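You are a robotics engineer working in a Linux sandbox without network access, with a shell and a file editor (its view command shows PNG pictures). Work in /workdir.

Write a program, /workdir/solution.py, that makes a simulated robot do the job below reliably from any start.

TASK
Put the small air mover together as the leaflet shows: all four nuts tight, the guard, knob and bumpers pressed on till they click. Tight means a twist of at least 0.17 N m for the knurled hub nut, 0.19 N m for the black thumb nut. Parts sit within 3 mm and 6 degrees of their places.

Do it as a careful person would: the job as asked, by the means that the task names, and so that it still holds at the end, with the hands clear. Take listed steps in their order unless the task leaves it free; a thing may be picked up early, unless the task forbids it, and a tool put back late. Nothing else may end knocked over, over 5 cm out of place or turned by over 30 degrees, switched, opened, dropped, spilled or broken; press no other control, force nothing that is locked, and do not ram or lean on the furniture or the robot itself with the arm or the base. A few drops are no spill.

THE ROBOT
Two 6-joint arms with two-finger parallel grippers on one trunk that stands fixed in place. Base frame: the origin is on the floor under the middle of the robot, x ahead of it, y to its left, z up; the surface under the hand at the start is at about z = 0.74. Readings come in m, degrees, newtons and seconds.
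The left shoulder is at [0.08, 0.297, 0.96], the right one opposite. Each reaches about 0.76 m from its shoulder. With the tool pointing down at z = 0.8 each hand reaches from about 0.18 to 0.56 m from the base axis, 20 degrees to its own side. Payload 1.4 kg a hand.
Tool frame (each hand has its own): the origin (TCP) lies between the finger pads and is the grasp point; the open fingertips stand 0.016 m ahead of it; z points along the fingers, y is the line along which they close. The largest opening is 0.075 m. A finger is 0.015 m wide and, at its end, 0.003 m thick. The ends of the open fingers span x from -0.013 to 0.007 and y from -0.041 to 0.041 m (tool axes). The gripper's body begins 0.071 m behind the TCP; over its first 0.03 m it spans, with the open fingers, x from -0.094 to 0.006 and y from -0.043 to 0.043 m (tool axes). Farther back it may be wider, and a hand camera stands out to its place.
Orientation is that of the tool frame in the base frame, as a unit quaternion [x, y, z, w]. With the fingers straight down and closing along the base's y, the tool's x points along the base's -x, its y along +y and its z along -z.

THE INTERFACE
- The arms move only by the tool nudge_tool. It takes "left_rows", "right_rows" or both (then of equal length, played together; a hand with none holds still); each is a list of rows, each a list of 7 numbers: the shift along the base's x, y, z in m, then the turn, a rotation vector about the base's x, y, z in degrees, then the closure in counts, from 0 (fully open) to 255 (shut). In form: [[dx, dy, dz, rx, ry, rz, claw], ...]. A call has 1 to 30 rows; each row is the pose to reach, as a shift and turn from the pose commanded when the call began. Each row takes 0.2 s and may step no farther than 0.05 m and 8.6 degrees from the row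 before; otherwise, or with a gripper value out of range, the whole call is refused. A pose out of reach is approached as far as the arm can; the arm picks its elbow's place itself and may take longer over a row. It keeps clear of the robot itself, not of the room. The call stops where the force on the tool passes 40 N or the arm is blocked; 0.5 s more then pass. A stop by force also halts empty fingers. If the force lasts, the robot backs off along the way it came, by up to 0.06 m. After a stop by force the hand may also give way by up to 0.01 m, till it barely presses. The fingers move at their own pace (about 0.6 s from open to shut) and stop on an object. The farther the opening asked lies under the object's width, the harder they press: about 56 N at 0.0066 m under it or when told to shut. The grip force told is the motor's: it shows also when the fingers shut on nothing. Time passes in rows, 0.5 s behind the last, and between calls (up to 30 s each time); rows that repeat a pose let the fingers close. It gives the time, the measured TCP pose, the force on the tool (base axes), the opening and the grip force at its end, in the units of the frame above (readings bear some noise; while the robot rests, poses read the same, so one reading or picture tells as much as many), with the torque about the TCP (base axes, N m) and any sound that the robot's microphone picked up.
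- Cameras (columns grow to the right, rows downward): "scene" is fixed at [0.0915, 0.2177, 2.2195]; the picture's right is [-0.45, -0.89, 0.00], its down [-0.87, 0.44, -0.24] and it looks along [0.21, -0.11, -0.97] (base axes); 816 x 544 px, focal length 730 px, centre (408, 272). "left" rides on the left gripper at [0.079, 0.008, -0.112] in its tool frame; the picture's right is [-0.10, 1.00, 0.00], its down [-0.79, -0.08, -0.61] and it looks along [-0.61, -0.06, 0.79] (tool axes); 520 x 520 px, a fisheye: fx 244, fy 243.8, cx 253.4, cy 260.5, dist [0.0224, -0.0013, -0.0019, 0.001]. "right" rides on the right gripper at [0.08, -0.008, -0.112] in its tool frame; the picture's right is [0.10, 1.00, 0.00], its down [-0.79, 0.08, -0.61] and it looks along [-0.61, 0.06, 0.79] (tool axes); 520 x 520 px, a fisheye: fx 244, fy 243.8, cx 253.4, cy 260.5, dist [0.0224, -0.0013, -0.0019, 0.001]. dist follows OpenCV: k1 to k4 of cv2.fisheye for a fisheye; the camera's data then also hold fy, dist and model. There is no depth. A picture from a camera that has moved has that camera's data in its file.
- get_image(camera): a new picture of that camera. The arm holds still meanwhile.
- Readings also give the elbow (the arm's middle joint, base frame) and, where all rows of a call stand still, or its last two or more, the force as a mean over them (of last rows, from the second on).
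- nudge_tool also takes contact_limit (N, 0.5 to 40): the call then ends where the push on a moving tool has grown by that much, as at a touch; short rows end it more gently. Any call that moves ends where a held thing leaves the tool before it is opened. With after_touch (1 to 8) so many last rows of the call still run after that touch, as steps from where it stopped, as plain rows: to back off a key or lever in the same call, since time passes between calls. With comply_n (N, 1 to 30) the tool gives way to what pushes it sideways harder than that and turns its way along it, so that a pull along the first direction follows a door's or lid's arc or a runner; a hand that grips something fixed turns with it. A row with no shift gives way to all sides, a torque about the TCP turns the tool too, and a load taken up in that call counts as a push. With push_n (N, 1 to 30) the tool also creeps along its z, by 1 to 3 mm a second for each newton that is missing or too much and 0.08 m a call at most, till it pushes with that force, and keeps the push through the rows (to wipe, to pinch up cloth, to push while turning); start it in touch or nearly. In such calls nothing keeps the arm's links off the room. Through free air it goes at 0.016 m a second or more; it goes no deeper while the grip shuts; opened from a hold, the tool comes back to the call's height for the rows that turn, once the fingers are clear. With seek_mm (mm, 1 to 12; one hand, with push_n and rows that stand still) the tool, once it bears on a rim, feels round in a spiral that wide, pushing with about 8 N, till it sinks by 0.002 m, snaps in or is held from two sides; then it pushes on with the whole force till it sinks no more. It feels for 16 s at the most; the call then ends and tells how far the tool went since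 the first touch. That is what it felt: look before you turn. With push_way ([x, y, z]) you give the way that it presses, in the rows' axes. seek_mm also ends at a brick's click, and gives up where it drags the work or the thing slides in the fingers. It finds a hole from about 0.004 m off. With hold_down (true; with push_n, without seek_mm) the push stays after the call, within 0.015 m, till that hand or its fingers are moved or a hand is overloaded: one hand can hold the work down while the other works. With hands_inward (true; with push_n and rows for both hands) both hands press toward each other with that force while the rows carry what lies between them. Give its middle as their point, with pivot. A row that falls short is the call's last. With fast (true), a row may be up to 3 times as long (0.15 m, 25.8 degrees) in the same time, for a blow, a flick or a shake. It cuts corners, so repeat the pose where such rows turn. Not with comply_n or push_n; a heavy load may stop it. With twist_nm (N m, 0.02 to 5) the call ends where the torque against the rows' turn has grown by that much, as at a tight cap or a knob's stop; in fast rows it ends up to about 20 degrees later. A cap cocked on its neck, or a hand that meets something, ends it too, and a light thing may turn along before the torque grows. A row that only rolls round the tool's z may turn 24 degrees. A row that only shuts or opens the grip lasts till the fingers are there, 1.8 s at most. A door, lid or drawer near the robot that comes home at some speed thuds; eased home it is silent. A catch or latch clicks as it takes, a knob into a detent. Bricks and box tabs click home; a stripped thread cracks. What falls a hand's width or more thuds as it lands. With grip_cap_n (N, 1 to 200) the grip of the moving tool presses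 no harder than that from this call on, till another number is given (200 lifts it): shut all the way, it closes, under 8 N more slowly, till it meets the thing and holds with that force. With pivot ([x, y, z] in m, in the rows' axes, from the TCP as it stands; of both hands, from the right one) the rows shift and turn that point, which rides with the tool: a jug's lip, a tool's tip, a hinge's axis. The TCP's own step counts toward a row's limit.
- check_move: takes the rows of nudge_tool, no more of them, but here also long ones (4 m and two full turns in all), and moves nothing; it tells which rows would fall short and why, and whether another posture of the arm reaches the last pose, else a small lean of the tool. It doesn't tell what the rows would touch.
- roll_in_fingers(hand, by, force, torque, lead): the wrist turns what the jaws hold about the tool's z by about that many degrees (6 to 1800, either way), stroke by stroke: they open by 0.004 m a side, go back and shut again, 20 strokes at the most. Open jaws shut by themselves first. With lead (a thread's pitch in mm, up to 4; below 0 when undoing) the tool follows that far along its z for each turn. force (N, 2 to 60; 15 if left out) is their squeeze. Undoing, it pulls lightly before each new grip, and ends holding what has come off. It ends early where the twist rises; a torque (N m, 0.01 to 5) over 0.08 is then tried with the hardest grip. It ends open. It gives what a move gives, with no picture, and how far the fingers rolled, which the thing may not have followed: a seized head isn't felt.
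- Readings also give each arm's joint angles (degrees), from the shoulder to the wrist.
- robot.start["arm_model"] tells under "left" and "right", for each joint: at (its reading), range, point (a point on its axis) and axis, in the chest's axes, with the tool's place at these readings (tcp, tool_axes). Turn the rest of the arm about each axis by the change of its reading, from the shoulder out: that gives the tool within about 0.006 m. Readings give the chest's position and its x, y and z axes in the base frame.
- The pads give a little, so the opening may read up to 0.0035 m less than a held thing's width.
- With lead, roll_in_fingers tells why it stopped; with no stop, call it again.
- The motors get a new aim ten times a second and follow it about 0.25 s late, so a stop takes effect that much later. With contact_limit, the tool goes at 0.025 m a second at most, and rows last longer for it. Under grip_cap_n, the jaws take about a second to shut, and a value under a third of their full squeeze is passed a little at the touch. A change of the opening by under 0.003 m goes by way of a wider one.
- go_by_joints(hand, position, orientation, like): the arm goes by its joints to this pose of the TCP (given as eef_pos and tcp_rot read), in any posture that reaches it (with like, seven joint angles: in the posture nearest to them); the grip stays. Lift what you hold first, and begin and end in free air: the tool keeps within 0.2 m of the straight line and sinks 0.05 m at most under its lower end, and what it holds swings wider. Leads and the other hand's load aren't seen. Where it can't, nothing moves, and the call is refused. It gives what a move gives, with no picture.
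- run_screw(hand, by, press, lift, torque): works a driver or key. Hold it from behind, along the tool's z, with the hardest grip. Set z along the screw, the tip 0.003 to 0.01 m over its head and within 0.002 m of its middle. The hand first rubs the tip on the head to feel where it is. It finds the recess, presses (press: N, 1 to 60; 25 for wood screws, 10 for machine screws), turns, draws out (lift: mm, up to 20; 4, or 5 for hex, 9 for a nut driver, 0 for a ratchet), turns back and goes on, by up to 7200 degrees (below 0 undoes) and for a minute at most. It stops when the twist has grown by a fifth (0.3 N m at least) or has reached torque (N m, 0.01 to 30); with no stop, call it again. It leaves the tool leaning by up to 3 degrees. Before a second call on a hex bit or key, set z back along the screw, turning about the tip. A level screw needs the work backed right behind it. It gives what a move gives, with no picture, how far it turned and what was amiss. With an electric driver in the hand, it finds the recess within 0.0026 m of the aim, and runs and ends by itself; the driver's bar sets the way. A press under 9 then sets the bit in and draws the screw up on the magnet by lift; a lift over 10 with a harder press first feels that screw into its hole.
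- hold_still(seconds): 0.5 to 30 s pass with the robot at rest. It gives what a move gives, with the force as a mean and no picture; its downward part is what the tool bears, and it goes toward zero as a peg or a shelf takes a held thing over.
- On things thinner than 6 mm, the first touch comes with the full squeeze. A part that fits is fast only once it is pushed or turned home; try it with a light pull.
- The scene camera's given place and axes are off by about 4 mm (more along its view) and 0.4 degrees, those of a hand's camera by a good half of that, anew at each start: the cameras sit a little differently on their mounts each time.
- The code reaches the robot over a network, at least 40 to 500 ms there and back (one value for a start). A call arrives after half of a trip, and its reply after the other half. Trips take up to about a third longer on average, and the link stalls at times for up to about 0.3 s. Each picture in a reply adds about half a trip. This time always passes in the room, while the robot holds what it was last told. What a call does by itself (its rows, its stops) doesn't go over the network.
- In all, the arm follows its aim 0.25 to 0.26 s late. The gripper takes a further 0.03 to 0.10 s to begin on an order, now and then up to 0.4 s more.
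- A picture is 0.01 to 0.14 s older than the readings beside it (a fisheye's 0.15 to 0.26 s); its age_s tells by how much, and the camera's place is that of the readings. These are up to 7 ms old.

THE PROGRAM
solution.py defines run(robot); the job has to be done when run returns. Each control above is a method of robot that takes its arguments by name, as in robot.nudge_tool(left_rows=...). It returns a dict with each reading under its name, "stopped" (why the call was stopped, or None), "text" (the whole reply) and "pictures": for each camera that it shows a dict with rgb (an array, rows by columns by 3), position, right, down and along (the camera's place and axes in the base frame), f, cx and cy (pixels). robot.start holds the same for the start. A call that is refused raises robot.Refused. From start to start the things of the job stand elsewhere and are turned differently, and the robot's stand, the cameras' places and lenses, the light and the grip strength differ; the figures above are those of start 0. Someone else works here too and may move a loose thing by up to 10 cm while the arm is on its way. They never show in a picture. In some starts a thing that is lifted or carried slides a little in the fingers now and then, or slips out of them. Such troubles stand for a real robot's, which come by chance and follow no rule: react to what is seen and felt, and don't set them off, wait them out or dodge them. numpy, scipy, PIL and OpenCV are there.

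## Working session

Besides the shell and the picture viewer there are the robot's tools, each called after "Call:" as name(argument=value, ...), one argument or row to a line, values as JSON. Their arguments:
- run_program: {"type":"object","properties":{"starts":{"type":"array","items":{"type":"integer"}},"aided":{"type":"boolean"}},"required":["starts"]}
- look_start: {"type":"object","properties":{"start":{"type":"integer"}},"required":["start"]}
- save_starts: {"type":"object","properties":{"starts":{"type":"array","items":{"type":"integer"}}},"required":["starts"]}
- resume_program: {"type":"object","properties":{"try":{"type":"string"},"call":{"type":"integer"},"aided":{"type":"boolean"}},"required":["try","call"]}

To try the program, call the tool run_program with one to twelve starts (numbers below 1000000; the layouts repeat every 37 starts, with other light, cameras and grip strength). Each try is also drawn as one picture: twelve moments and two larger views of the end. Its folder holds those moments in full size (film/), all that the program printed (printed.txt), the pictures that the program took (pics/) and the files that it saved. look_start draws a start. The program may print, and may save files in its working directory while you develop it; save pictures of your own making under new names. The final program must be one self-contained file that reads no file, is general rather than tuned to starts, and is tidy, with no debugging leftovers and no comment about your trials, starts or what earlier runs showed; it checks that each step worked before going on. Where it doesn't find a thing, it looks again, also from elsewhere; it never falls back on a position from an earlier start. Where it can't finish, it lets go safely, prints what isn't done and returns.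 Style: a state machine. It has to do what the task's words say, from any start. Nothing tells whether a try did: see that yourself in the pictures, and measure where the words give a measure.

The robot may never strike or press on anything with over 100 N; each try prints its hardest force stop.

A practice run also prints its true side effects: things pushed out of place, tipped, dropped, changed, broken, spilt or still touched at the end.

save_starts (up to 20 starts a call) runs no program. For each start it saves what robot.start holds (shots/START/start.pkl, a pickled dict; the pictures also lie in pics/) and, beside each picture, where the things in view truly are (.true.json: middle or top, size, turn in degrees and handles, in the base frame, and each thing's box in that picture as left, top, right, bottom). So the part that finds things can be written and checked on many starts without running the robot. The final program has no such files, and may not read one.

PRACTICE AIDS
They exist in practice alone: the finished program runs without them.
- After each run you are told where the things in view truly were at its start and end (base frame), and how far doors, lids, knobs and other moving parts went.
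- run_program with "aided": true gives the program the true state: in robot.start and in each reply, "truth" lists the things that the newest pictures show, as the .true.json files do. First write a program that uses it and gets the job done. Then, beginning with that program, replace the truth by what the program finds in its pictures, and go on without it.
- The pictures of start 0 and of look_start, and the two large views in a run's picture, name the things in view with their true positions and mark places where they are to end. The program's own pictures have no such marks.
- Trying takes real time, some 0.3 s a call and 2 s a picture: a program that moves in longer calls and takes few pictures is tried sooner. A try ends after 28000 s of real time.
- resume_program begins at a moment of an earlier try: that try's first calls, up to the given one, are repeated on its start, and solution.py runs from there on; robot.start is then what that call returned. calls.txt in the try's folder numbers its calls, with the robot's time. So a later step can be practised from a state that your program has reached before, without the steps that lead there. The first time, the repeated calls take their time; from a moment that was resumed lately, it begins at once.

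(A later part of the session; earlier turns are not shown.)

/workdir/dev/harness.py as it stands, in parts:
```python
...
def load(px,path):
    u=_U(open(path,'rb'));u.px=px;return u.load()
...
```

```bash
cd /workdir; cat src/e_find.py src/f_world.py src/g_hand.py
```

```text
# ---------------------------------------------------------------- finding things in a picture

# The paint that gives each thing away, and the height and radius (mm) of the blob that it makes.
BLOBS = {'lower': ('orange', 22, 85), 'upper': ('orange', 35, 85), 'impeller': ('white', 14, 64),
         'guard': ('black', 6, 54), 'stand': ('black', 45, 26), 'capacitor': ('green', 20, 16),
         'knob': ('yellow', 10, 14), 'hub nut': ('brass', 7, 12), 'mount': ('blue', 7, 10),
         'nut': ('black', 8, 13), 'motor': ('steel', 15, 30), 'bumper': ('grey', 6, 11)}
# The turn after which a thing looks and fits the same again; round things are not listed.
PERIOD = {'lower': 360 * DEG, 'upper': 360 * DEG, 'knob': 360 * DEG, 'motor': 120 * DEG,
          'grille': 180 * DEG, 'stand': 180 * DEG}


def tints(colour):
    """Hue and saturation as three channels that sum to nought, plus a little of the brightness."""
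    grey = colour.mean(-1, keepdims=True) + 0.12
    return ((colour + 0.12) / grey - 1 + 0.2 * np.log(grey / 1.12)).astype(np.float32)


def saturation(tint):
    return norm(tint - tint.mean(-1, keepdims=True))


class Chart:
    """A picture laid onto a level plane, without the things already known: it suggests where a thing may be."""

    def __init__(self, picture, bodies, kind):
        paint, height, radius = BLOBS[kind]
        self.picture, self.paint = picture, paint
        self.cell = np.clip(radius / 5, 2.5, 6) * MM
        self.radius = radius * MM / self.cell
        eye = picture.pose[:3, 3]
        x, y = np.arange(0.16, 0.86, self.cell), eye[1] + np.arange(-0.4, 0.4, self.cell)
        self.points = np.stack(np.meshgrid(x, y, [TABLE + height * MM], indexing='ij'), -1)[:, :, 0]
        pixels = picture.project(self.points)
        self.open = picture.sample(picture.uncovered(bodies), pixels / 4) * (norm(self.points - eye) < 0.46)
        self.tint = tints(picture.sample(picture.colour, pixels))
        self.bare = (saturation(self.tint) < 0.07) & (np.abs(self.tint.mean(-1)) < 0.15)

    def blurred(self, values, width):
        weights = self.open.astype(np.float32)
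        blur = lambda image: cv2.GaussianBlur(image.astype(np.float32), (0, 0), width * self.radius)
        return blur(values * weights) / (blur(weights) + 0.02)

    def blobs(self, count):
        """The cells where the paint stands out most from bare table round it."""
        if self.paint in ('steel', 'white'):
            grey = self.tint.mean(-1)
            like = 4 * np.abs(grey - self.blurred(grey, 0.25)) * (saturation(self.tint) < 0.15)
        else:
            wanted = tints(np.mean(PAINT[self.paint], 0))
            wanted = wanted if saturation(wanted) > 0.1 else np.full(3, -0.1)
            along = self.tint @ wanted / norm(wanted)
            like = np.clip(along - 0.8 * norm(self.tint - along[..., None] * wanted / norm(wanted)), -0.1, None)
            like = np.minimum(like, 1.3 * norm(wanted) + 0.1)
        score = (self.blurred(like, 0.55) - self.blurred(like, 1.6)) * np.minimum(self.blurred(self.bare, 2), 0.35)
        score *= cv2.GaussianBlur(self.open.astype(np.float32), (0, 0), 0.55 * self.radius) > 0.55
        cells = np.argwhere((score == ndimage.maximum_filter(score, int(2 * self.radius))) & (score > 0.005))
        return cells[np.argsort(-score[tuple(cells.T)])[:count]]

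    def best_shift(self, group, cell):
        """Slides a drawing of the group round this cell; returns how well it fits at best, and the shift."""
        size, slack = int(1.9 * self.radius), int(0.7 * self.radius)
        window = np.stack(np.meshgrid(*[np.arange(-size, size + 1)] * 2, [0], indexing='ij'), -1)[:, :, 0]
        rays = (self.points[tuple(cell)] + window * self.cell - self.picture.pose[:3, 3]).reshape(-1, 3)
        drawn = tints(self.picture.cast(group, rays / norm(rays)[:, None])[2]).reshape(window.shape)
        around = lambda image: cv2.getRectSubPix(
            image.astype(np.float32), (2 * (size + slack) + 1,) * 2, (float(cell[1]), float(cell[0])))
        seen = [around(self.tint[..., k] * self.open) for k in range(3)] + [around(self.open)]
        weights = [2 * drawn[..., k] for k in range(3)] + [-norm(drawn) ** 2]
        gain = sum(cv2.matchTemplate(a, np.ascontiguousarray(b), cv2.TM_CCORR) for a, b in zip(seen, weights))
        return gain.max(), np.r_[np.array(np.unravel_index(gain.argmax(), gain.shape)) - slack, 0] * self.cell

    def guesses(self, group, cell):
        """Poses in which the group's first thing may stand at this blob."""
        thing, before = group[0], group[0].local
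        spot = upright(*self.points[tuple(cell)][:2], TABLE)
        if thing.kind not in PERIOD or thing.kind == 'knob':
            return [spot]
        tried = []
        for yaw in np.arange(0, PERIOD[thing.kind] - DEG, 20 * DEG):
            thing.local = spot @ upright(0, 0, 0, yaw)
            gain, shift = (1, 0) if self.paint == 'steel' else self.best_shift(group, cell)
            if gain > 0:
                tried.append((gain, shifted(thing.local, shift)))
        thing.local = before
        return [pose for _, pose in sorted(tried, key=lambda t: -t[0])[:6 if self.paint == 'steel' else 3]]


def colour_errors(picture, group, bodies):
    """How far the group's hue and its brightness, against the table beside it, are from the model's."""
    corners = picture.project(np.vstack([carried(b.pose, b.shape.points) for b in group]))
    low, high = corners.min(0), corners.max(0)
    pixels = np.stack(np.meshgrid(*np.linspace(1.4 * low - 0.4 * high, 1.4 * high - 0.4 * low, 28).T), -1).reshape(-1, 2)
    pixels = pixels[picture.sample(picture.valid, pixels) > 0]
    if len(pixels) < 50:
        return np.full(2, np.inf)
    _, who, drawn = picture.cast(bodies, picture.rays(pixels))
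    seen = picture.sample(picture.colour, pixels)
    own = np.isin(who, [bodies.index(b) for b in group])
    table = (who < 0) & (saturation(tints(seen)) < 0.12)
    if own.sum() < 30 or table.sum() < 30:
        return np.full(2, np.inf)
    off = np.median(tints(seen[own] / np.median(seen[table], 0)) - tints(drawn[own]), 0)
    return np.array([saturation(off), abs(off.mean()) / 0.2])


def pointer_turn(picture, knob, bodies):
    """How far the dark line on the knob is turned from the model's y axis, if it shows clearly."""
    angles = np.arange(-180, 180, 2) * DEG
    radii = np.arange(4.5, 11.1, 1) * MM
    points = np.stack(np.broadcast_arrays(-np.outer(np.sin(angles), radii), np.outer(np.cos(angles), radii),
                                          knob.shape.high[2]), -1)
    pixels = picture.project(carried(knob.pose, points.reshape(-1, 3)))
    clear = (picture.cast(bodies, picture.rays(pixels))[1] == bodies.index(knob)) & (picture.sample(picture.valid, pixels) > 0)
    light = picture.sample(picture.colour, pixels)[:, :2].mean(1).reshape(len(angles), -1)
    dark = np.median(1 - light / (ndimage.median_filter(light, (35, 1), mode='wrap') + 0.05), 1)
    dark = ndimage.gaussian_filter1d(dark, 2, mode='wrap')
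    k = dark.argmax()
    rival = np.roll(dark, -k)[15:-15].max()
    return angles[k] if clear.mean() > 0.85 and dark[k] - rival > 0.05 else None


# ---------------------------------------------------------------- the table and what stands on it

STAND_FRONT, STAND_TOP = 0.165, 0.905


def flat(shift, yaw):
    """The covariance of something that stands on a level seat."""
    return spread([shift, shift, 0.15], [0.1, 0.1, yaw])


class World:
    """The arms and the things: looking at them, finding them, and moving among them.

    A thing that is not where it should be counts as unseen, but stays an obstacle until it is found again.
    """

    def __init__(self, robot):
        self.belief = Belief()
        self.arms = [Arm(robot, self.belief, name) for name in ('left', 'right')]
        self.things = [self.belief.add(Body(kind, SHAPES[kind], None, upright(-FAR, 0, TABLE)), flat(1, 1))
                       for kind in [*BLOBS, 'grille'] for _ in range(3 if kind in ('mount', 'nut', 'bumper') else 1)]
        stand = self.first('stand')
        self.belief.reset(self.first('grille'), stand, shifted(stand.pose, 5 * MM * UP), spread(0.7, 1))

    def first(self, kind):
        return next(thing for thing in self.things if thing.kind == kind)

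    def group(self, thing):
        """The thing with all that sits on it."""
        return [thing] + [b for b in self.things if b.root is thing and b is not thing]

    def scene(self, arm):
        return [arm.fingers] + [b for b in self.things if b.root.seen]

    def unseen(self):
        return [b for b in self.things if b.parent is None and not b.seen]

    def calibrate(self, arm, picture):
        """Finds how the camera sits on the hand from the outline of the fingers."""
        saved = self.belief.saved()
        self.belief.fit(picture, arm.camera, [arm.fingers], [arm.fingers], Belief.WIDE)
        if arm.fingers.match > 0.68:
            arm.fingers.seen = True
        else:
            self.belief.restore(saved)

    def look(self, arm, schedule=Belief.NARROW, reply=None):
        """Takes a picture, fits the things in it, and looks in it for those that are missing."""
        picture = arm.picture(reply)
        bodies = self.scene(arm)
        arm.grey = picture.balance(bodies, arm.grey)
        for body in [arm.fingers] + self.things:
            body.match, body.shown = 0.0, 0
        if not arm.fingers.seen:
            self.calibrate(arm, picture)
            if not arm.fingers.seen:
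                return picture
        subjects = [b for b in bodies if norm(b.place - arm.camera.place) < 0.35 + 3 * b.shape.radius
                    and b.root.parent in (None, arm)]
        saved = self.belief.saved()
        self.belief.fit(picture, arm.camera, subjects, bodies, schedule)
        scores = {b: joint_match(self.group(b)) for b in subjects[1:] if b.root is b}
        weak = [b for b, (match, shown) in scores.items() if shown and match < (0.3 if b.parent else 0.42)]
        if weak:
            self.belief.restore(saved)
            self.belief.fit(picture, arm.camera, [b for b in subjects if b.root not in weak], bodies, schedule)
        for thing in weak:
            if thing.parent is None and scores[thing][1] >= 12 + 400 * thing.shape.radius:
                thing.seen = self.regain(arm, picture, thing)
        for kind in BLOBS:
            self.find(arm, picture, [b for b in self.unseen() if b.kind == kind])
        knob = self.first('knob')
        if knob.match > 0.5 and norm(knob.place - arm.camera.place) < 0.3:
            off = pointer_turn(picture, knob, self.scene(arm))
            if off is not None:
                knob.local = knob.local @ upright(0, 0, 0, off)
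        return picture

    def regain(self, arm, picture, thing):
        """Tries whether the thing has only been pushed a little."""
        saved = self.belief.saved()
        self.belief.loosen(thing, flat(8, 4))
        self.belief.fit(picture, arm.camera, self.group(thing), self.scene(arm), Belief.WIDE)
        if joint_match(self.group(thing))[0] > 0.5:
            return True
        self.belief.restore(saved)
        return False

    def find(self, arm, picture, missing):
        """Tries the missing things, all of one kind, at the likeliest blobs and keeps those that fit."""
        if not missing:
            return
        chart = Chart(picture, self.scene(arm), missing[0].kind)
        for cell in chart.blobs(len(missing) + 2):
            thing = min(missing, key=lambda b: norm(b.place - chart.points[tuple(cell)]))
            saved, best = self.belief.saved(), (0, None)
            for pose in chart.guesses(self.group(thing), cell):
                best = max(best, (self.trial(arm, picture, thing, pose), self.belief.saved()), key=lambda t: t[0])
                self.belief.restore(saved)
            if best[0] > 0:
                self.belief.restore(best[1])
                missing.remove(thing)
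            if not missing:
                return

    def trial(self, arm, picture, thing, pose):
        """Fits the thing from this pose on; returns its match, or nought if it does not look right there."""
        self.belief.reset(thing, None, pose, flat(30, 12))
        thing.seen, picture.pose = True, arm.camera.pose
        group, bodies = self.group(thing), self.scene(arm)
        coloured = saturation(tints(np.array(PAINT[BLOBS[thing.kind][0]][1]))) > 0.1
        limits = np.array([0.6, 0.85] if coloured else [0.12, 0.4])
        if (colour_errors(picture, group, bodies) > limits + [0.25, 0.45]).any():
            return 0
        self.belief.fit(picture, arm.camera, group, bodies, Belief.WIDE[int(thing.shape.radius < 0.02):], 0.5)
        match, shown = joint_match(group)
        if match < 0.7 or shown < 1050 * sum(b.shape.radius for b in group):
            return 0
        return match * (colour_errors(picture, group, bodies) < limits).all()

    def clearance(self, poses, points, ignore=()):
        """For each tool pose, how far these points of the hand stay from all things (0.03 m at most)."""
        placed = carried(poses, points).reshape(-1, 3)
        room = np.full(len(placed), 0.03)
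        for thing in self.things:
            if thing not in ignore and not isinstance(thing.parent, Arm):
                T = thing.pose
                middle = carried(T, thing.shape.middle[None])[0]
                near = np.flatnonzero((np.abs(placed - middle) < thing.shape.radius + 0.03).all(1))
                if len(near):
                    room[near] = np.minimum(room[near], thing.shape.distance((placed[near] - T[:3, 3]) @ T[:3, :3]))
        x, _, z = placed.T
        stand = np.maximum(x - STAND_FRONT, z - STAND_TOP)
        return np.minimum.reduce([room, z - TABLE + 8 * MM, stand]).reshape(len(poses), -1).min(1)

    def route(self, arm, goal):
        """Joint readings along a free way to the goal: straight up, over on an arc, and straight down."""
        points, best = arm.outline(), None
        heights = (0, 0.025, 0.05, 0.09, 0.13)
        ends = []
        for pose in (arm.pose, goal):
            q = arm.joints(shifted(pose, np.outer(heights, UP)))
            ends.append(q[:1 + int(np.cumprod(joint_room(q[1:]) > -2 * DEG).sum())])
        s = np.linspace(0, 1, 25)[:, None]
        arc = np.sin(np.pi / 2 * np.minimum(1, 3 * np.minimum(s, 1 - s))) * [0, -DEG, 0, 0, 0, 0]
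        at_ends = self.clearance(np.array([arm.pose, goal]), points)
        options = itertools.product(range(len(ends[0])), range(len(ends[1])), (0, 6, 13, 22, 35))
        for i, j, lift in sorted(options, key=lambda o: heights[o[0]] + heights[o[1]] + o[2] / 100):
            q = ends[0][i] * (1 - s) + ends[1][j] * s + lift * arc
            poses = arm.true_at(q)
            wanted = np.minimum.reduce([np.full(len(q), 0.02),
                                        at_ends[0] - MM + 0.5 * norm(poses[:, :3, 3] - arm.pose[:3, 3]),
                                        at_ends[1] - MM + 0.5 * norm(poses[:, :3, 3] - goal[:3, 3])])
            lack = (wanted - self.clearance(poses, points)).max()
            if best is None or lack < best[0]:
                best = lack, np.r_[ends[0][1:i + 1], q[1:], ends[1][:j][::-1]]
            if lack <= 0:
                break
        if best[0] > 0.012:
            raise Trouble('there is no free way for the hand')
        return best[1]

    def travel(self, arm, goal, rest=2):
        stopped = arm.play(arm.paced(tool_at(arm.root, self.route(arm, goal)), 0.04), rest)
        arm.relax()
        return stopped


# ---------------------------------------------------------------- gripping and setting in

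@dataclass
class Grip:
    """A way to hold a part, in its frame (mm, degrees): where, how low the fingertips go, how wide it is there,
    how much wider the jaws open, and the line they close along (None: any)."""
    spot: tuple
    tip: float
    width: float
    slack: float = 14
    across: float = None


GRIPS = {
    'mount': [Grip(O, 3, 20)], 'nut': [Grip(O, 3, 26)], 'hub nut': [Grip(O, 3, 24)], 'bumper': [Grip(O, 4, 20)],
    'knob': [Grip(O, 4, 28)], 'capacitor': [Grip(O, 23, 26)], 'motor': [Grip(O, 36, 7.5)],
    'impeller': [Grip(O, 7, 25.5)], 'guard': [Grip(O, 12, 24)], 'grille': [Grip(O, 56, 4.5, 16, 0)],
    'upper': [Grip(polar(52.4, a), 49.5, 5.3, 14, a) for a in range(0, 360, 10)],
}
PAD = np.array([0, 0, 9 * MM])
TILTS = np.array([0, 10, 20, 30, 38, 45, 52]) * DEG


def grip_pose(part_pose, grip, heading, tilt):
    """The tool's pose for a grip on an upright part."""
    R = pointing(heading, tilt)
    spot = carried(part_pose, np.array([[*grip.spot, grip.tip]]) * MM)[0]
    rise = 7 * MM * (np.cos(tilt) + np.abs(np.sin(tilt)))
    return frame(R, spot + np.multiply.outer(rise, UP) - R @ PAD)


@dataclass
class Plan:
    cost: float
    arm: Arm
    grip: Grip
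    tilt: float
    heading: float
    set_heading: float


def grip_costs(world, arm, part, part_pose, grip, headings, tilt, hover, ignore=()):
    """How awkward it is to have the hand at this grip, for each heading."""
    poses = grip_pose(part_pose, grip, headings, tilt)
    q = arm.joints(poses)
    room = np.minimum(joint_room(q), joint_room(arm.joints(shifted(poses, hover * UP))))
    cost = np.where(room > 0, (q[:, 5] / (110 * DEG)) ** 2 + 2 * np.exp(-room / (5 * DEG)), np.inf)
    usable = np.flatnonzero(room > 0)
    if len(usable):
        points = gripper_points((grip.width + grip.slack) * MM)
        own = part.shape.distance(carried(inverse(part_pose) @ poses[usable], points).reshape(-1, 3))
        gaps = np.minimum(world.clearance(poses[usable], points, (part, *ignore)),
                          own.reshape(len(usable), -1).min(1) + MM)
        cost[usable] += np.where(gaps > 1.5 * MM, 12 * np.exp(-gaps / (3 * MM)), np.inf)
    return cost


def plan_transfer(world, part, seat, hover, tilts=TILTS):
    """The easiest way for one hand to take the part from where it is to this seat, if there is any."""
    best = None
    for arm, tilt, grip in itertools.product(world.arms, tilts, GRIPS[part.kind]):
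        base = (tilt / (30 * DEG)) ** 2
        if best and base > best.cost:
            continue
        headings = np.arange(-180, 180, 10) * DEG
        if grip.across is not None:
            headings = yaw_of(part.pose) + (grip.across + np.array([90, -90])) * DEG
        take = grip_costs(world, arm, part, part.pose, grip, headings, tilt, 0.025)
        headings, take = headings[np.isfinite(take)], take[np.isfinite(take)]
        if not len(take):
            continue
        if part.kind in PERIOD:
            turns = yaw_of(seat) - yaw_of(part.pose) + np.arange(0, 6.28, PERIOD[part.kind])
            ends, source = np.add.outer(headings, turns).ravel(), np.repeat(np.arange(len(take)), len(turns))
        else:
            ends, source = np.arange(-180, 180, 10) * DEG, np.full(36, take.argmin())
        total = base + take[source] + grip_costs(world, arm, part, seat, grip, ends, tilt, hover)
        k = total.argmin()
        if np.isfinite(total[k]) and (best is None or total[k] < best.cost):
            best = Plan(total[k], arm, grip, tilt, headings[source[k]], ends[k])
    return best


def hold_spread(arm, grip, part, slide, tilt, tight):
    """The covariance of a held part, in the tool's frame: it is free along the pads, and tight across them."""
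    M = lever(part.local[:3, 3] - PAD)
    axis = part.local[:3, 2]
    P = spread([slide, tight, slide], [2 * tight, tilt, 2 * tight])
    if grip.across is None:
        P[3:, 3:] += np.outer(axis, axis) * (tilt * DEG) ** 2
    return M @ P @ M.T


def attach(world, arm, part, grip):
    """Notes that the shut jaws have centred and squared the part."""
    local = inverse(arm.pose) @ part.pose
    spot = np.array([[*grip.spot, grip.tip + 7]]) * MM
    before = carried(local, spot)[0]
    axis = local[:3, 2] * [1, 0, 1]
    R = turn(np.cross(local[:3, 2], axis / norm(axis))) @ local[:3, :3]
    if grip.across is not None:
        line = R @ [*polar(1, grip.across), 0]
        R = turn(np.cross(line, [0, np.sign(line[1]), 0])) @ R
    part.local = frame(R, before * [1, 0, 1] - R @ spot[0])
    world.belief.reset(part, arm, arm.pose @ part.local, hold_spread(arm, grip, part, 0.6, 1.0, 0.3))
    arm.held = part


def tool_for(arm, seat):
    """The tool's pose that puts the held part on this seat, turned as little as can be."""
    part = arm.held
    off = yaw_of(part.pose) - yaw_of(seat)
    if part.kind in PERIOD:
        off -= wrapped(off, PERIOD[part.kind])
    return seat @ upright(0, 0, 0, off) @ inverse(part.local)
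```

```bash
cd /workdir; cat dev/harness.py dev/exp.py dev/maps.py dev/det.py solution.py; ls runs | tr '\n' ' '; ls shots | tr '\n' ' '
```

```text
import sys,os,time,pickle,json,traceback
import numpy as np,cv2
import core as C
from models import KEY
np.set_printoptions(precision=2,suppress=True,linewidth=200)
OFFS={'lower':(22.5,-24.3),'upper':(22.2,-9.3),'motor':(0,10.3)}
REN={'cap':'capacitor','hubnut':'hub nut'}
def truth_pose(t):
    k=KEY[t['name']];k=REN.get(k,k);R=C.about(2,np.radians(t['yaw']))
    p=np.array(t['centre'])-R@np.r_[OFFS.get(k,(0,0)),0]*1e-3;p[2]=t['foot_top_z'][0]
    return k,C.frame(R,p)
class Proxy:
    def __init__(s,robot,n=0):
        s.robot=robot;s.start=robot.start;s.Refused=robot.Refused;s.n=n;s.log=[];s.truth=robot.start.get('truth');s.t0=time.time();s.last=robot.start
        s.f=open('log.pkl','wb');pickle.dump(dict(n=n,name='start',r=robot.start),s.f)
    def __getattr__(s,name):
        if name.startswith('__'): raise AttributeError(name)
        def f(**k):
            r=getattr(s.robot,name)(**k);s.n+=1
            pickle.dump(dict(n=s.n,name=name,args=k,r=r),s.f);s.f.flush()
            if r.get('truth'): s.truth=r['truth']
            if 'clock' in r and 'left_eef_pos' in r:
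                s.last=r
                h=k.get('hand') or ('left' if 'left_rows' in k else 'right')
                rows=k.get(h+'_rows');o={a:(np.round(b,3).tolist() if isinstance(b,(list,float)) else b) for a,b in k.items() if not a.endswith('rows')}
                d=f"{len(rows)}r {np.array(rows[-1][:3])*1e3} {np.linalg.norm(rows[-1][3:6]):.0f}d c{rows[-1][6]}" if rows else name
                extra=[l for l in r['text'].split('\n') if l and not l.startswith(('left','right','clock','chest','truth','{','[','  ')) and 'truth' not in l and 'stops so far' not in l]
                print(f"  #{s.n} t{r['clock']:.0f} {h[0]} {d} {o or ''} -> {np.array(r[h+'_eef_pos'])*1e3} F{np.array(r[h+'_wrist_force'])} Mz{r[h+'_wrist_torque'][2]} g{r[h+'_finger_gap']*1e3:.1f}/{r[h+'_grip_force']:.0f} {'STOP '+str(r['stopped']) if r['stopped'] else ''} {' | '.join(extra)[:400]}",flush=True)
            return r
        return f
def overlay(p,bodies,k=2):
    im=cv2.resize(np.clip(p.rgb,0,255).astype(np.uint8)[:,:,::-1],None,fx=k,fy=k,interpolation=cv2.INTER_CUBIC)
    for b in bodies:
        pts,px,nr,st=p.edges(b,bodies)
        if not len(pts): continue
        y,w=C.matched(*p.peaks(px,nr,st,3),np.zeros(len(px)),.8)
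        for q,ww in zip(px,w): cv2.circle(im,tuple(np.round(((q+.5)*k-.5)*8).astype(int)),7,(0,255,0) if ww>.5 else (255,0,255),-1,cv2.LINE_AA,3)
    return im
def hook(px,overlays=True):
    os.makedirs('ov',exist_ok=True);look=C.World.look
    def f(self,arm,*a,**k):
        p=look(self,arm,*a,**k)
        print(f"  #{px.n} look {arm.name[0]}",' '.join(f"{b.kind[:3]}{'*' if b is arm.held else ''}{b.match:.2f}/{b.shown}" for b in [arm.fingers]+self.things if b.shown>=6 and (b.match<.6 or b.kind in('lower','fingers') or b.parent is not None or C.norm(b.place-arm.pose[:3,3])<.1)),flush=True)
        if overlays: cv2.imwrite(f'ov/{px.n:03d}.jpg',overlay(p,[arm.fingers]+self.things))
        return p
    C.World.look=f
def seed(w,things,sd=2):
    for t in things:
        if t['name'] not in KEY: continue
        k,T=truth_pose(t)
        if any(b.kind==k and C.norm(b.place-T[:3,3])<.015 for b in w.things): continue
        if k=='grille': w.add('stand',C.shifted(T,[0,0,-.005]),C.flat(sd,2))
        w.add(k,T,C.flat(sd,2))
class _P(pickle.Pickler):
    def persistent_id(s,o):
        if isinstance(o,Proxy): return 'robot'
        if isinstance(o,C.Shape):
            for k,v in C.SHAPES.items():
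                if v is o: return k
class _U(pickle.Unpickler):
    def persistent_load(s,i): return s.px if i=='robot' else C.SHAPES[i]
def snap(px,obj,label=''):
    os.makedirs('snap',exist_ok=True)
    with open(f'snap/{px.n:04d}.pkl','wb') as f: _P(f).dump(obj)
    print(f'== snap {px.n} {label}',flush=True)
def load(px,path):
    u=_U(open(path,'rb'));u.px=px;return u.load()
def show_truth(px,kinds=None):
    th=[(t,*truth_pose(t)) for t in px.truth or [] if t['name'] in KEY]
    low=[T for t,k,T in th if k=='lower']
    if not low: return
    L=low[0];out=[f"lower {L[:3,3]*1e3} yaw {np.degrees(C.yaw_of(L)):.0f}"]
    for t,k,T in th:
        X=C.inverse(L)@T
        if k!='lower' and C.norm(X[:2,3])<.15 and (kinds is None or k in kinds): out.append(f"{k} {X[:3,3]*1e3} yaw{np.degrees(C.yaw_of(X)):.0f} tilt{t['tilt']}")
    print('  TRUTH',' ; '.join(out),flush=True)
def wrap(main,n=0,overlays=True):
    def run(robot):
        keep=sys.stdout;sys.stdout=open('out.txt','w');px=Proxy(robot,n);hook(px,overlays)
        try: main(px)
        except Exception: traceback.print_exc(file=sys.stdout)
        print(f'END calls {px.n} real {time.time()-px.t0:.0f} cpu {time.process_time():.0f}');sys.stdout.flush();sys.stdout=keep
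        print(''.join(open('out.txt').readlines()[-3:])[-600:])
    return run
def readlog(p):
    f=open(p,'rb');L=[]
    while True:
        try: L.append(pickle.load(f))
        except (EOFError,pickle.UnpicklingError): return L
class Replay:
    class Refused(Exception): pass
    def __init__(s,folder,n=None):
        s.L=readlog(f'/workdir/runs/{folder}/log.pkl');s.k=0 if n is None else [e['n'] for e in s.L].index(n);s.start=s.L[s.k]['r']
    def __getattr__(s,name):
        if name.startswith('__'): raise AttributeError(name)
        def f(**k):
            s.k+=1;e=s.L[s.k]
            assert e['name']==name,(e['n'],e['name'],name)
            return e['r']
        return f
from harness import *
from core import *
def park(w,a):
    g=frame(pointing(a.side*25*DEG,10*DEG),[.27,.47*a.side,.96])
    if norm(a.pose[:3,3]-g[:3,3])>.03: w.travel(a,g)
def begin(px):
    w=World(px);seed(w,px.start['truth'])
    for a in w.arms:
        p=Picture(px.start['pictures'][a.name]);a.fingers.shape=gripper_shape(a.gap);p.pose=a.camera.pose
        w.calibrate(a,p);w.look(a,p,Belief.WIDE);seed(w,px.start['truth'])
    for a in w.arms:
        for x,y,z,hd,t in((.36,.2,.93,-50,15),(.4,.25,.92,40,20)):
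            w.travel(a,frame(pointing(hd*a.side*DEG,t*DEG),[x,y*a.side,z]));w.look(a,None,Belief.WIDE);seed(w,px.truth)
        park(w,a)
        print(a.name,np.degrees(a.errors[:9]),a.errors[9:12]*1e3)
    return w
def get(w,kind): return [b for b in w.things if b.kind==kind and b.parent is None][0]
def lower(w): return get(w,'lower')
def settle(a,goal,tol=.4*MM,n=3,z=False):
    for _ in range(n):
        e=difference(goal,a.pose)
        if not z: e[2]=0
        print('   off',e[:3]*1e3,np.degrees(e[3:]))
        if norm(e[:3])<tol and norm(e[3:])<.6*DEG: return
        a.play([nudged(a.aim,e)],1)
def pick(w,part,plan,squeeze=8):
    a=plan.arm;g=plan.grip
    park(w,w.arms[1-w.arms.index(a)])
    print('PICK',part.kind,a.name,'tilt',plan.tilt/DEG,'hd',plan.heading/DEG,plan.set_heading/DEG,'cost',round(plan.cost,2),g)
    rel=plan.heading-yaw_of(part.pose)
    G=lambda:grip_pose(part.pose,g,plan.heading if g.across is None else yaw_of(part.pose)+rel,plan.tilt)
    a.open_to((g.width+g.slack)*MM);over=part.shape.high[2]-g.tip*MM
    w.travel(a,shifted(G(),(over+.02)*UP));w.look(a)
    a.move(shifted(G(),(over+.002)*UP),speed=.012);a.steer(G());print('   off',difference(G(),a.pose)[:3]*1e3)
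    w.look(a)
    a.grip(max(0,g.width-squeeze)*MM);attach(w,a,part,g)
    print('   held',(part.local[:3,3])*1e3)
def hover(w,plan,seat,h,lift=.02):
    a=plan.arm;part=a.held
    goal=shifted(grip_pose(seat(),plan.grip,plan.set_heading,plan.tilt),(h+.02)*UP)
    a.shift(lift*UP,.01)
    w.travel(a,goal);w.belief.loosen(part,hold_spread(a,plan.grip,part,.5,1,.1));w.look(a)
    print('   held',part.local[:3,3]*1e3,'tilt',np.degrees(turn_of(part.pose[:3,:3]@about(2,-yaw_of(part.pose)))))
    a.move(shifted(tool_for(a,seat()),(h+.008)*UP),speed=.008)
    a.steer(shifted(tool_for(a,seat()),h*UP),rest=2);w.look(a);where(a,part,seat)
def down(a,seat,z,**k):
    d=shifted(tool_for(a,seat()),z*UP)[:3,3]-a.pose[:3,3]
    first=shifted(a.aim,[d[0],d[1],-.002])
    r=a.play([first]+a.paced([first,shifted(a.aim,d)],.006)[1:],1,**k);where(a,a.held,seat);return r
def where(a,part,seat):
    d=difference(part.pose,seat());print('   part-seat',d[:3]*1e3,'tilt',np.degrees(part.pose[:2,2]))
def release(w,a,plan,seat,up=.04):
    part=a.held;L=lower(w)
    a.grip((plan.grip.width+plan.grip.slack*.7)*MM)
    P=part.pose;P=frame(about(2,yaw_of(P)),P[:3,3])
    w.belief.reset(part,L,P,spread([1,1,2],[1,1,2]));a.held=None
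    w.belief.loosen(L,flat(1,.5))
    a.shift(up*UP,.012,rest=2);w.look(a);where(a,part,seat);show_truth(a.robot,[part.kind])
def seat_of(w,xy,z,yaw=0): return lambda:lower(w).pose@upright(xy[0]*MM,xy[1]*MM,z*MM,yaw*DEG)
def seek(a,n=8,mm=4,rows=2):
    return a.play([a.aim]*rows,push_n=n,seek_mm=mm,push_way=[0,0,-1])
def swung(pose,centre,ang,dz=0):
    T=frame(about(2,ang),centre+dz*UP)@frame(np.eye(3),-centre);return T@pose
def arc(a,pose,centre,a0,a1,dz0=0,dz1=0,step=8):
    n=int(np.ceil(abs(a1-a0)/DEG/step));f=np.arange(1,n+1)/n
    return [a.reading_for(swung(pose,centre,a0+(a1-a0)*k,dz0+(dz1-dz0)*k)) for k in f]
def get2(w,k): return [b for b in w.things if b.kind==k][0]
def press(a,seat,step=.003,most=32,n=12):
    for k in range(n):
        a.shift(-step*UP,.004,1);where(a,a.held,seat)
        if 'click' in a.reply['text'] or a.told('wrist_force')[2]>most: break
from harness import *
from core import *
import json
def truth(s):
    th={}
    for c in ['scene','left','right']:
        for t in json.load(open(f'/workdir/shots/{s}/pics/000_{c}.true.json'))['things']:
            if t['name'] in KEY: th[(t['name'],tuple(t['centre']))]=t
    return [truth_pose(t) for t in th.values()]
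COL={'lower':(0,100,255),'upper':(0,170,255),'mount':(255,80,0),'nut':(0,0,0),'bumper':(130,130,130),'knob':(0,220,220),'capacitor':(0,160,0),'hub nut':(0,130,170),'motor':(160,100,160),'impeller':(255,255,255),'guard':(40,40,40),'grille':(0,0,160),'stand':(0,90,160)}
def draw(things,label='',k=300):
    im=np.full((int(.68*k),int(1.3*k),3),200,np.uint8)
    px=lambda p:(int((.65-p[1])*k),int((.86-p[0])*k))
    for sd in(1,-1):
        for r in(.48,.565,.645): cv2.circle(im,px((.06,.3*sd)),int(r*k),(170,170,170),1,cv2.LINE_AA)
    for kind,T in things:
        for p in carried(T,SHAPES[kind].points): im[np.clip(px(p)[1],0,im.shape[0]-1),np.clip(px(p)[0],0,im.shape[1]-1)]=COL[kind]
        if SHAPES[kind].radius<.03: cv2.circle(im,px(T[:3,3]),4,COL[kind],-1)
        if kind=='grille': cv2.line(im,px((T[0,3]-.325,.65)),px((T[0,3]-.325,-.65)),(0,0,0),1)
    cv2.putText(im,label,(3,14),0,.5,(0,0,0),1);im[-1]=im[:,-1]=0
    return im
def tile(ims,cols,out):
    h=max(i.shape[0] for i in ims);w=max(i.shape[1] for i in ims)
    M=np.zeros((h*((len(ims)+cols-1)//cols),w*cols,3),np.uint8)
    for k,i in enumerate(ims): M[k//cols*h:k//cols*h+i.shape[0],k%cols*w:k%cols*w+i.shape[1]]=i
    cv2.imwrite(out,M)
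if __name__=='__main__':
    tile([draw(truth(s),f'{s} n={len(truth(s))}') for s in range(20)],4,'../v/a.png')
    root=np.array([.06,.3,.96]);H=np.arange(-180,180,2)*DEG
    for z in(.082,.097):
      print('z',z)
      for d in(.3,.4,.44,.47,.5,.53,.56,.59,.62,.65):
        row=[]
        for t in(0,10,20,30,38,45,52):
            P=grip_pose(upright(.06+d,.3,.74+z),Grip(O,0,26),H,t*DEG);ok=joint_room(joints_for(root,P))>3*DEG
            row.append(f"{t}:{2*ok.sum():3d}{'' if ok[90] or not ok.any() else '!'}")
        print(d,*row)
from harness import *
from core import *
import core
def test(folder,ov=False):
    R=Replay(folder);w=World(R);rows=[]
    T={}
    for e in R.L:
        for t in e['r'].get('truth') or []:
            if t['name'] in KEY: T[(t['name'],tuple(t['centre']))]=truth_pose(t)
    T=list(T.values());T+=[('stand',P) for k,P in T if k=='grille']
    def near(b,tol=.03):
        c=[(norm(P[:2,3]-b.place[:2]),P) for k,P in T if k==b.kind]
        d,P=min(c,key=lambda c:c[0]) if c else (9,np.eye(4));return d,wrapped(yaw_of(b.pose)-yaw_of(P),PERIOD[b.kind])/DEG if b.kind in PERIOD else 0
    state={};pt=[]
    def pv(p,k,b):
        r=pointer_turn(p,k,b);pt.append('%d:%s'%(norm(k.place-p.pose[:3,3])*100,'-' if r is None else round(wrapped(near(k)[1]+r/DEG,360))));return r
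    core.pointer_turn=pv
    t0=time.process_time();hist=[]
    for e in R.L:
        for a in w.arms:
            if a.name in (e['r'].get('pictures') or {}) and e['name'] in('start','get_image'):
                state.update(n=e['n'],arm=a);before=[b.seen for b in w.things];p=w.look(a,Belief.WIDE,e['r'])
                hist.append(f"{len(w.unseen())}{'' if a.fingers.seen else '?'}"+''.join('-'+b.kind[:3] for b,s in zip(w.things,before) if s and not b.seen))
                if ov: cv2.imwrite(f"/workdir/tmp/d_{e['n']:02d}{a.name[0]}.jpg",overlay(p,w.scene(a)))
    res=[(b,*near(b)) for b in w.things if b.root.seen]
    print(folder,f'cpu {time.process_time()-t0:.0f}',' '.join(hist),'| miss',[b.kind for b in w.unseen()],'med %.1f'%(np.median([d for b,d,y in res])*1e3),'bad',[(b.kind,round(d*1e3),round(y)) for b,d,y in res if d>.012 or abs(y)>5 if b.kind not in('knob','bumper')],' '.join(pt),flush=True)
    return rows
if __name__=='__main__':
    from multiprocessing import Pool
    if len(sys.argv)>1: rows=test(sys.argv[1],True)
    else: rows=sum(Pool(2).map(test,[f'014_start{s}' for s in range(12)],1),[])
    pickle.dump(rows,open('/workdir/tmp/rows.pkl','wb'))
import sys;sys.path.insert(0,'/workdir/dev')
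from exp import *
def post(a,swing,r,z,tilt):
    s=swing*a.side*DEG
    return frame(pointing(s,tilt*DEG),[a.root[0]+r*np.cos(s),a.root[1]+r*np.sin(s),z])
def main(px):
    w=World(px)
    l,r=w.arms
    w.travel(r,post(r,40,.27,.96,10))
    for a in w.arms:
        for s,d,z in((-48,.36,.93),(-38,.52,.92),(-5,.52,.92),(-10,.30,.93),(25,.48,.92),(40,.27,.96)):
            w.travel(a,post(a,s,d,z,25 if z<.95 else 10));a.picture()
run=wrap(main,0,False)
002_start1 003_start0 004_start1 005_start1 005_start5 006_start38 007_start1 008_start1 009_start1 010_start1 011_start1 012_start1 013_start1 014_start0 014_start1 014_start10 014_start11 014_start2 014_start3 014_start4 014_start5 014_start6 014_start7 014_start8 014_start9 0 1 10 11 12 13 14 15 16 17 18 19 2 3 4 5 6 7 8 9 
```

View /workdir/start0/pics/000_scene.png

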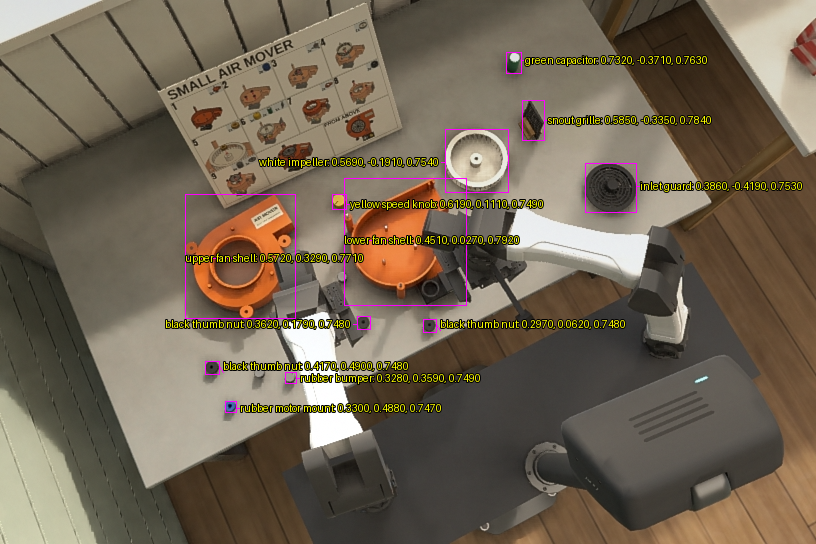

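```bash
cd /workdir/dev; export OMP_NUM_THREADS=1 OPENBLAS_NUM_THREADS=1; python maps.py | head -0; ls ../runs/013_start1; tail -60 ../runs/013_start1/out.txt | cut -c1-220 | head -5; ls ../shots/0 ../shots/0/pics; python -c "
import json;d=json.load(open('/workdir/shots/0/pics/000_scene.true.json'));print(d.keys());print(d['things'][0]);print({k:v for k,v in d.items() if k!='things'})"
```

```text
calls.txt
film
film.png
log.pkl
out.txt
ov
pics
printed.txt
snap
solution.py
   part-seat [ 0.59  0.03 -5.3 ] tilt [0.52 0.24]
  TRUTH lower [415.7  -49.13 740.  ] yaw -91 ; nut [-22.26  64.92  87.  ] yaw167 tilt90 ; nut [ -37.84 -131.38    0.  ] yaw64 tilt0
total 1061.4365101737171 z 0
  #734 t1350 l 1r [0. 0. 0.] 0d c255.0 {'grip_cap_n': 15} -> [324.6   1.  842.8] F[ 1.1 -1.8  3.4] Mz-0.02 g5.3/12  
  #735 t1351 l 3r [0.97 1.23 0.26] 25d c255.0 {'fast': True, 'twist_nm': 0.15} -> [326.    1.2 842.5] F[ 2.  -2.5  1.5] Mz0.09 g5.6/12  
../shots/0:
pics
start.pkl

../shots/0/pics:
000_left.json
000_left.png
000_left.true.json
000_right.json
000_right.png
000_right.true.json
000_scene.json
000_scene.png
000_scene.true.json
dict_keys(['time_s', 'things'])
{'name': 'lower fan shell', 'centre': [0.451, 0.027, 0.792], 'size': [0.225, 0.228, 0.104], 'yaw': -90.0, 'tilt': 0, 'foot_top_z': [0.74, 0.844], 'box': [344, 178, 466, 305]}
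{'time_s': 0.0}Exception ignored on flushing sys.stdout:
BrokenPipeError: [Errno 32] Broken pipe
```

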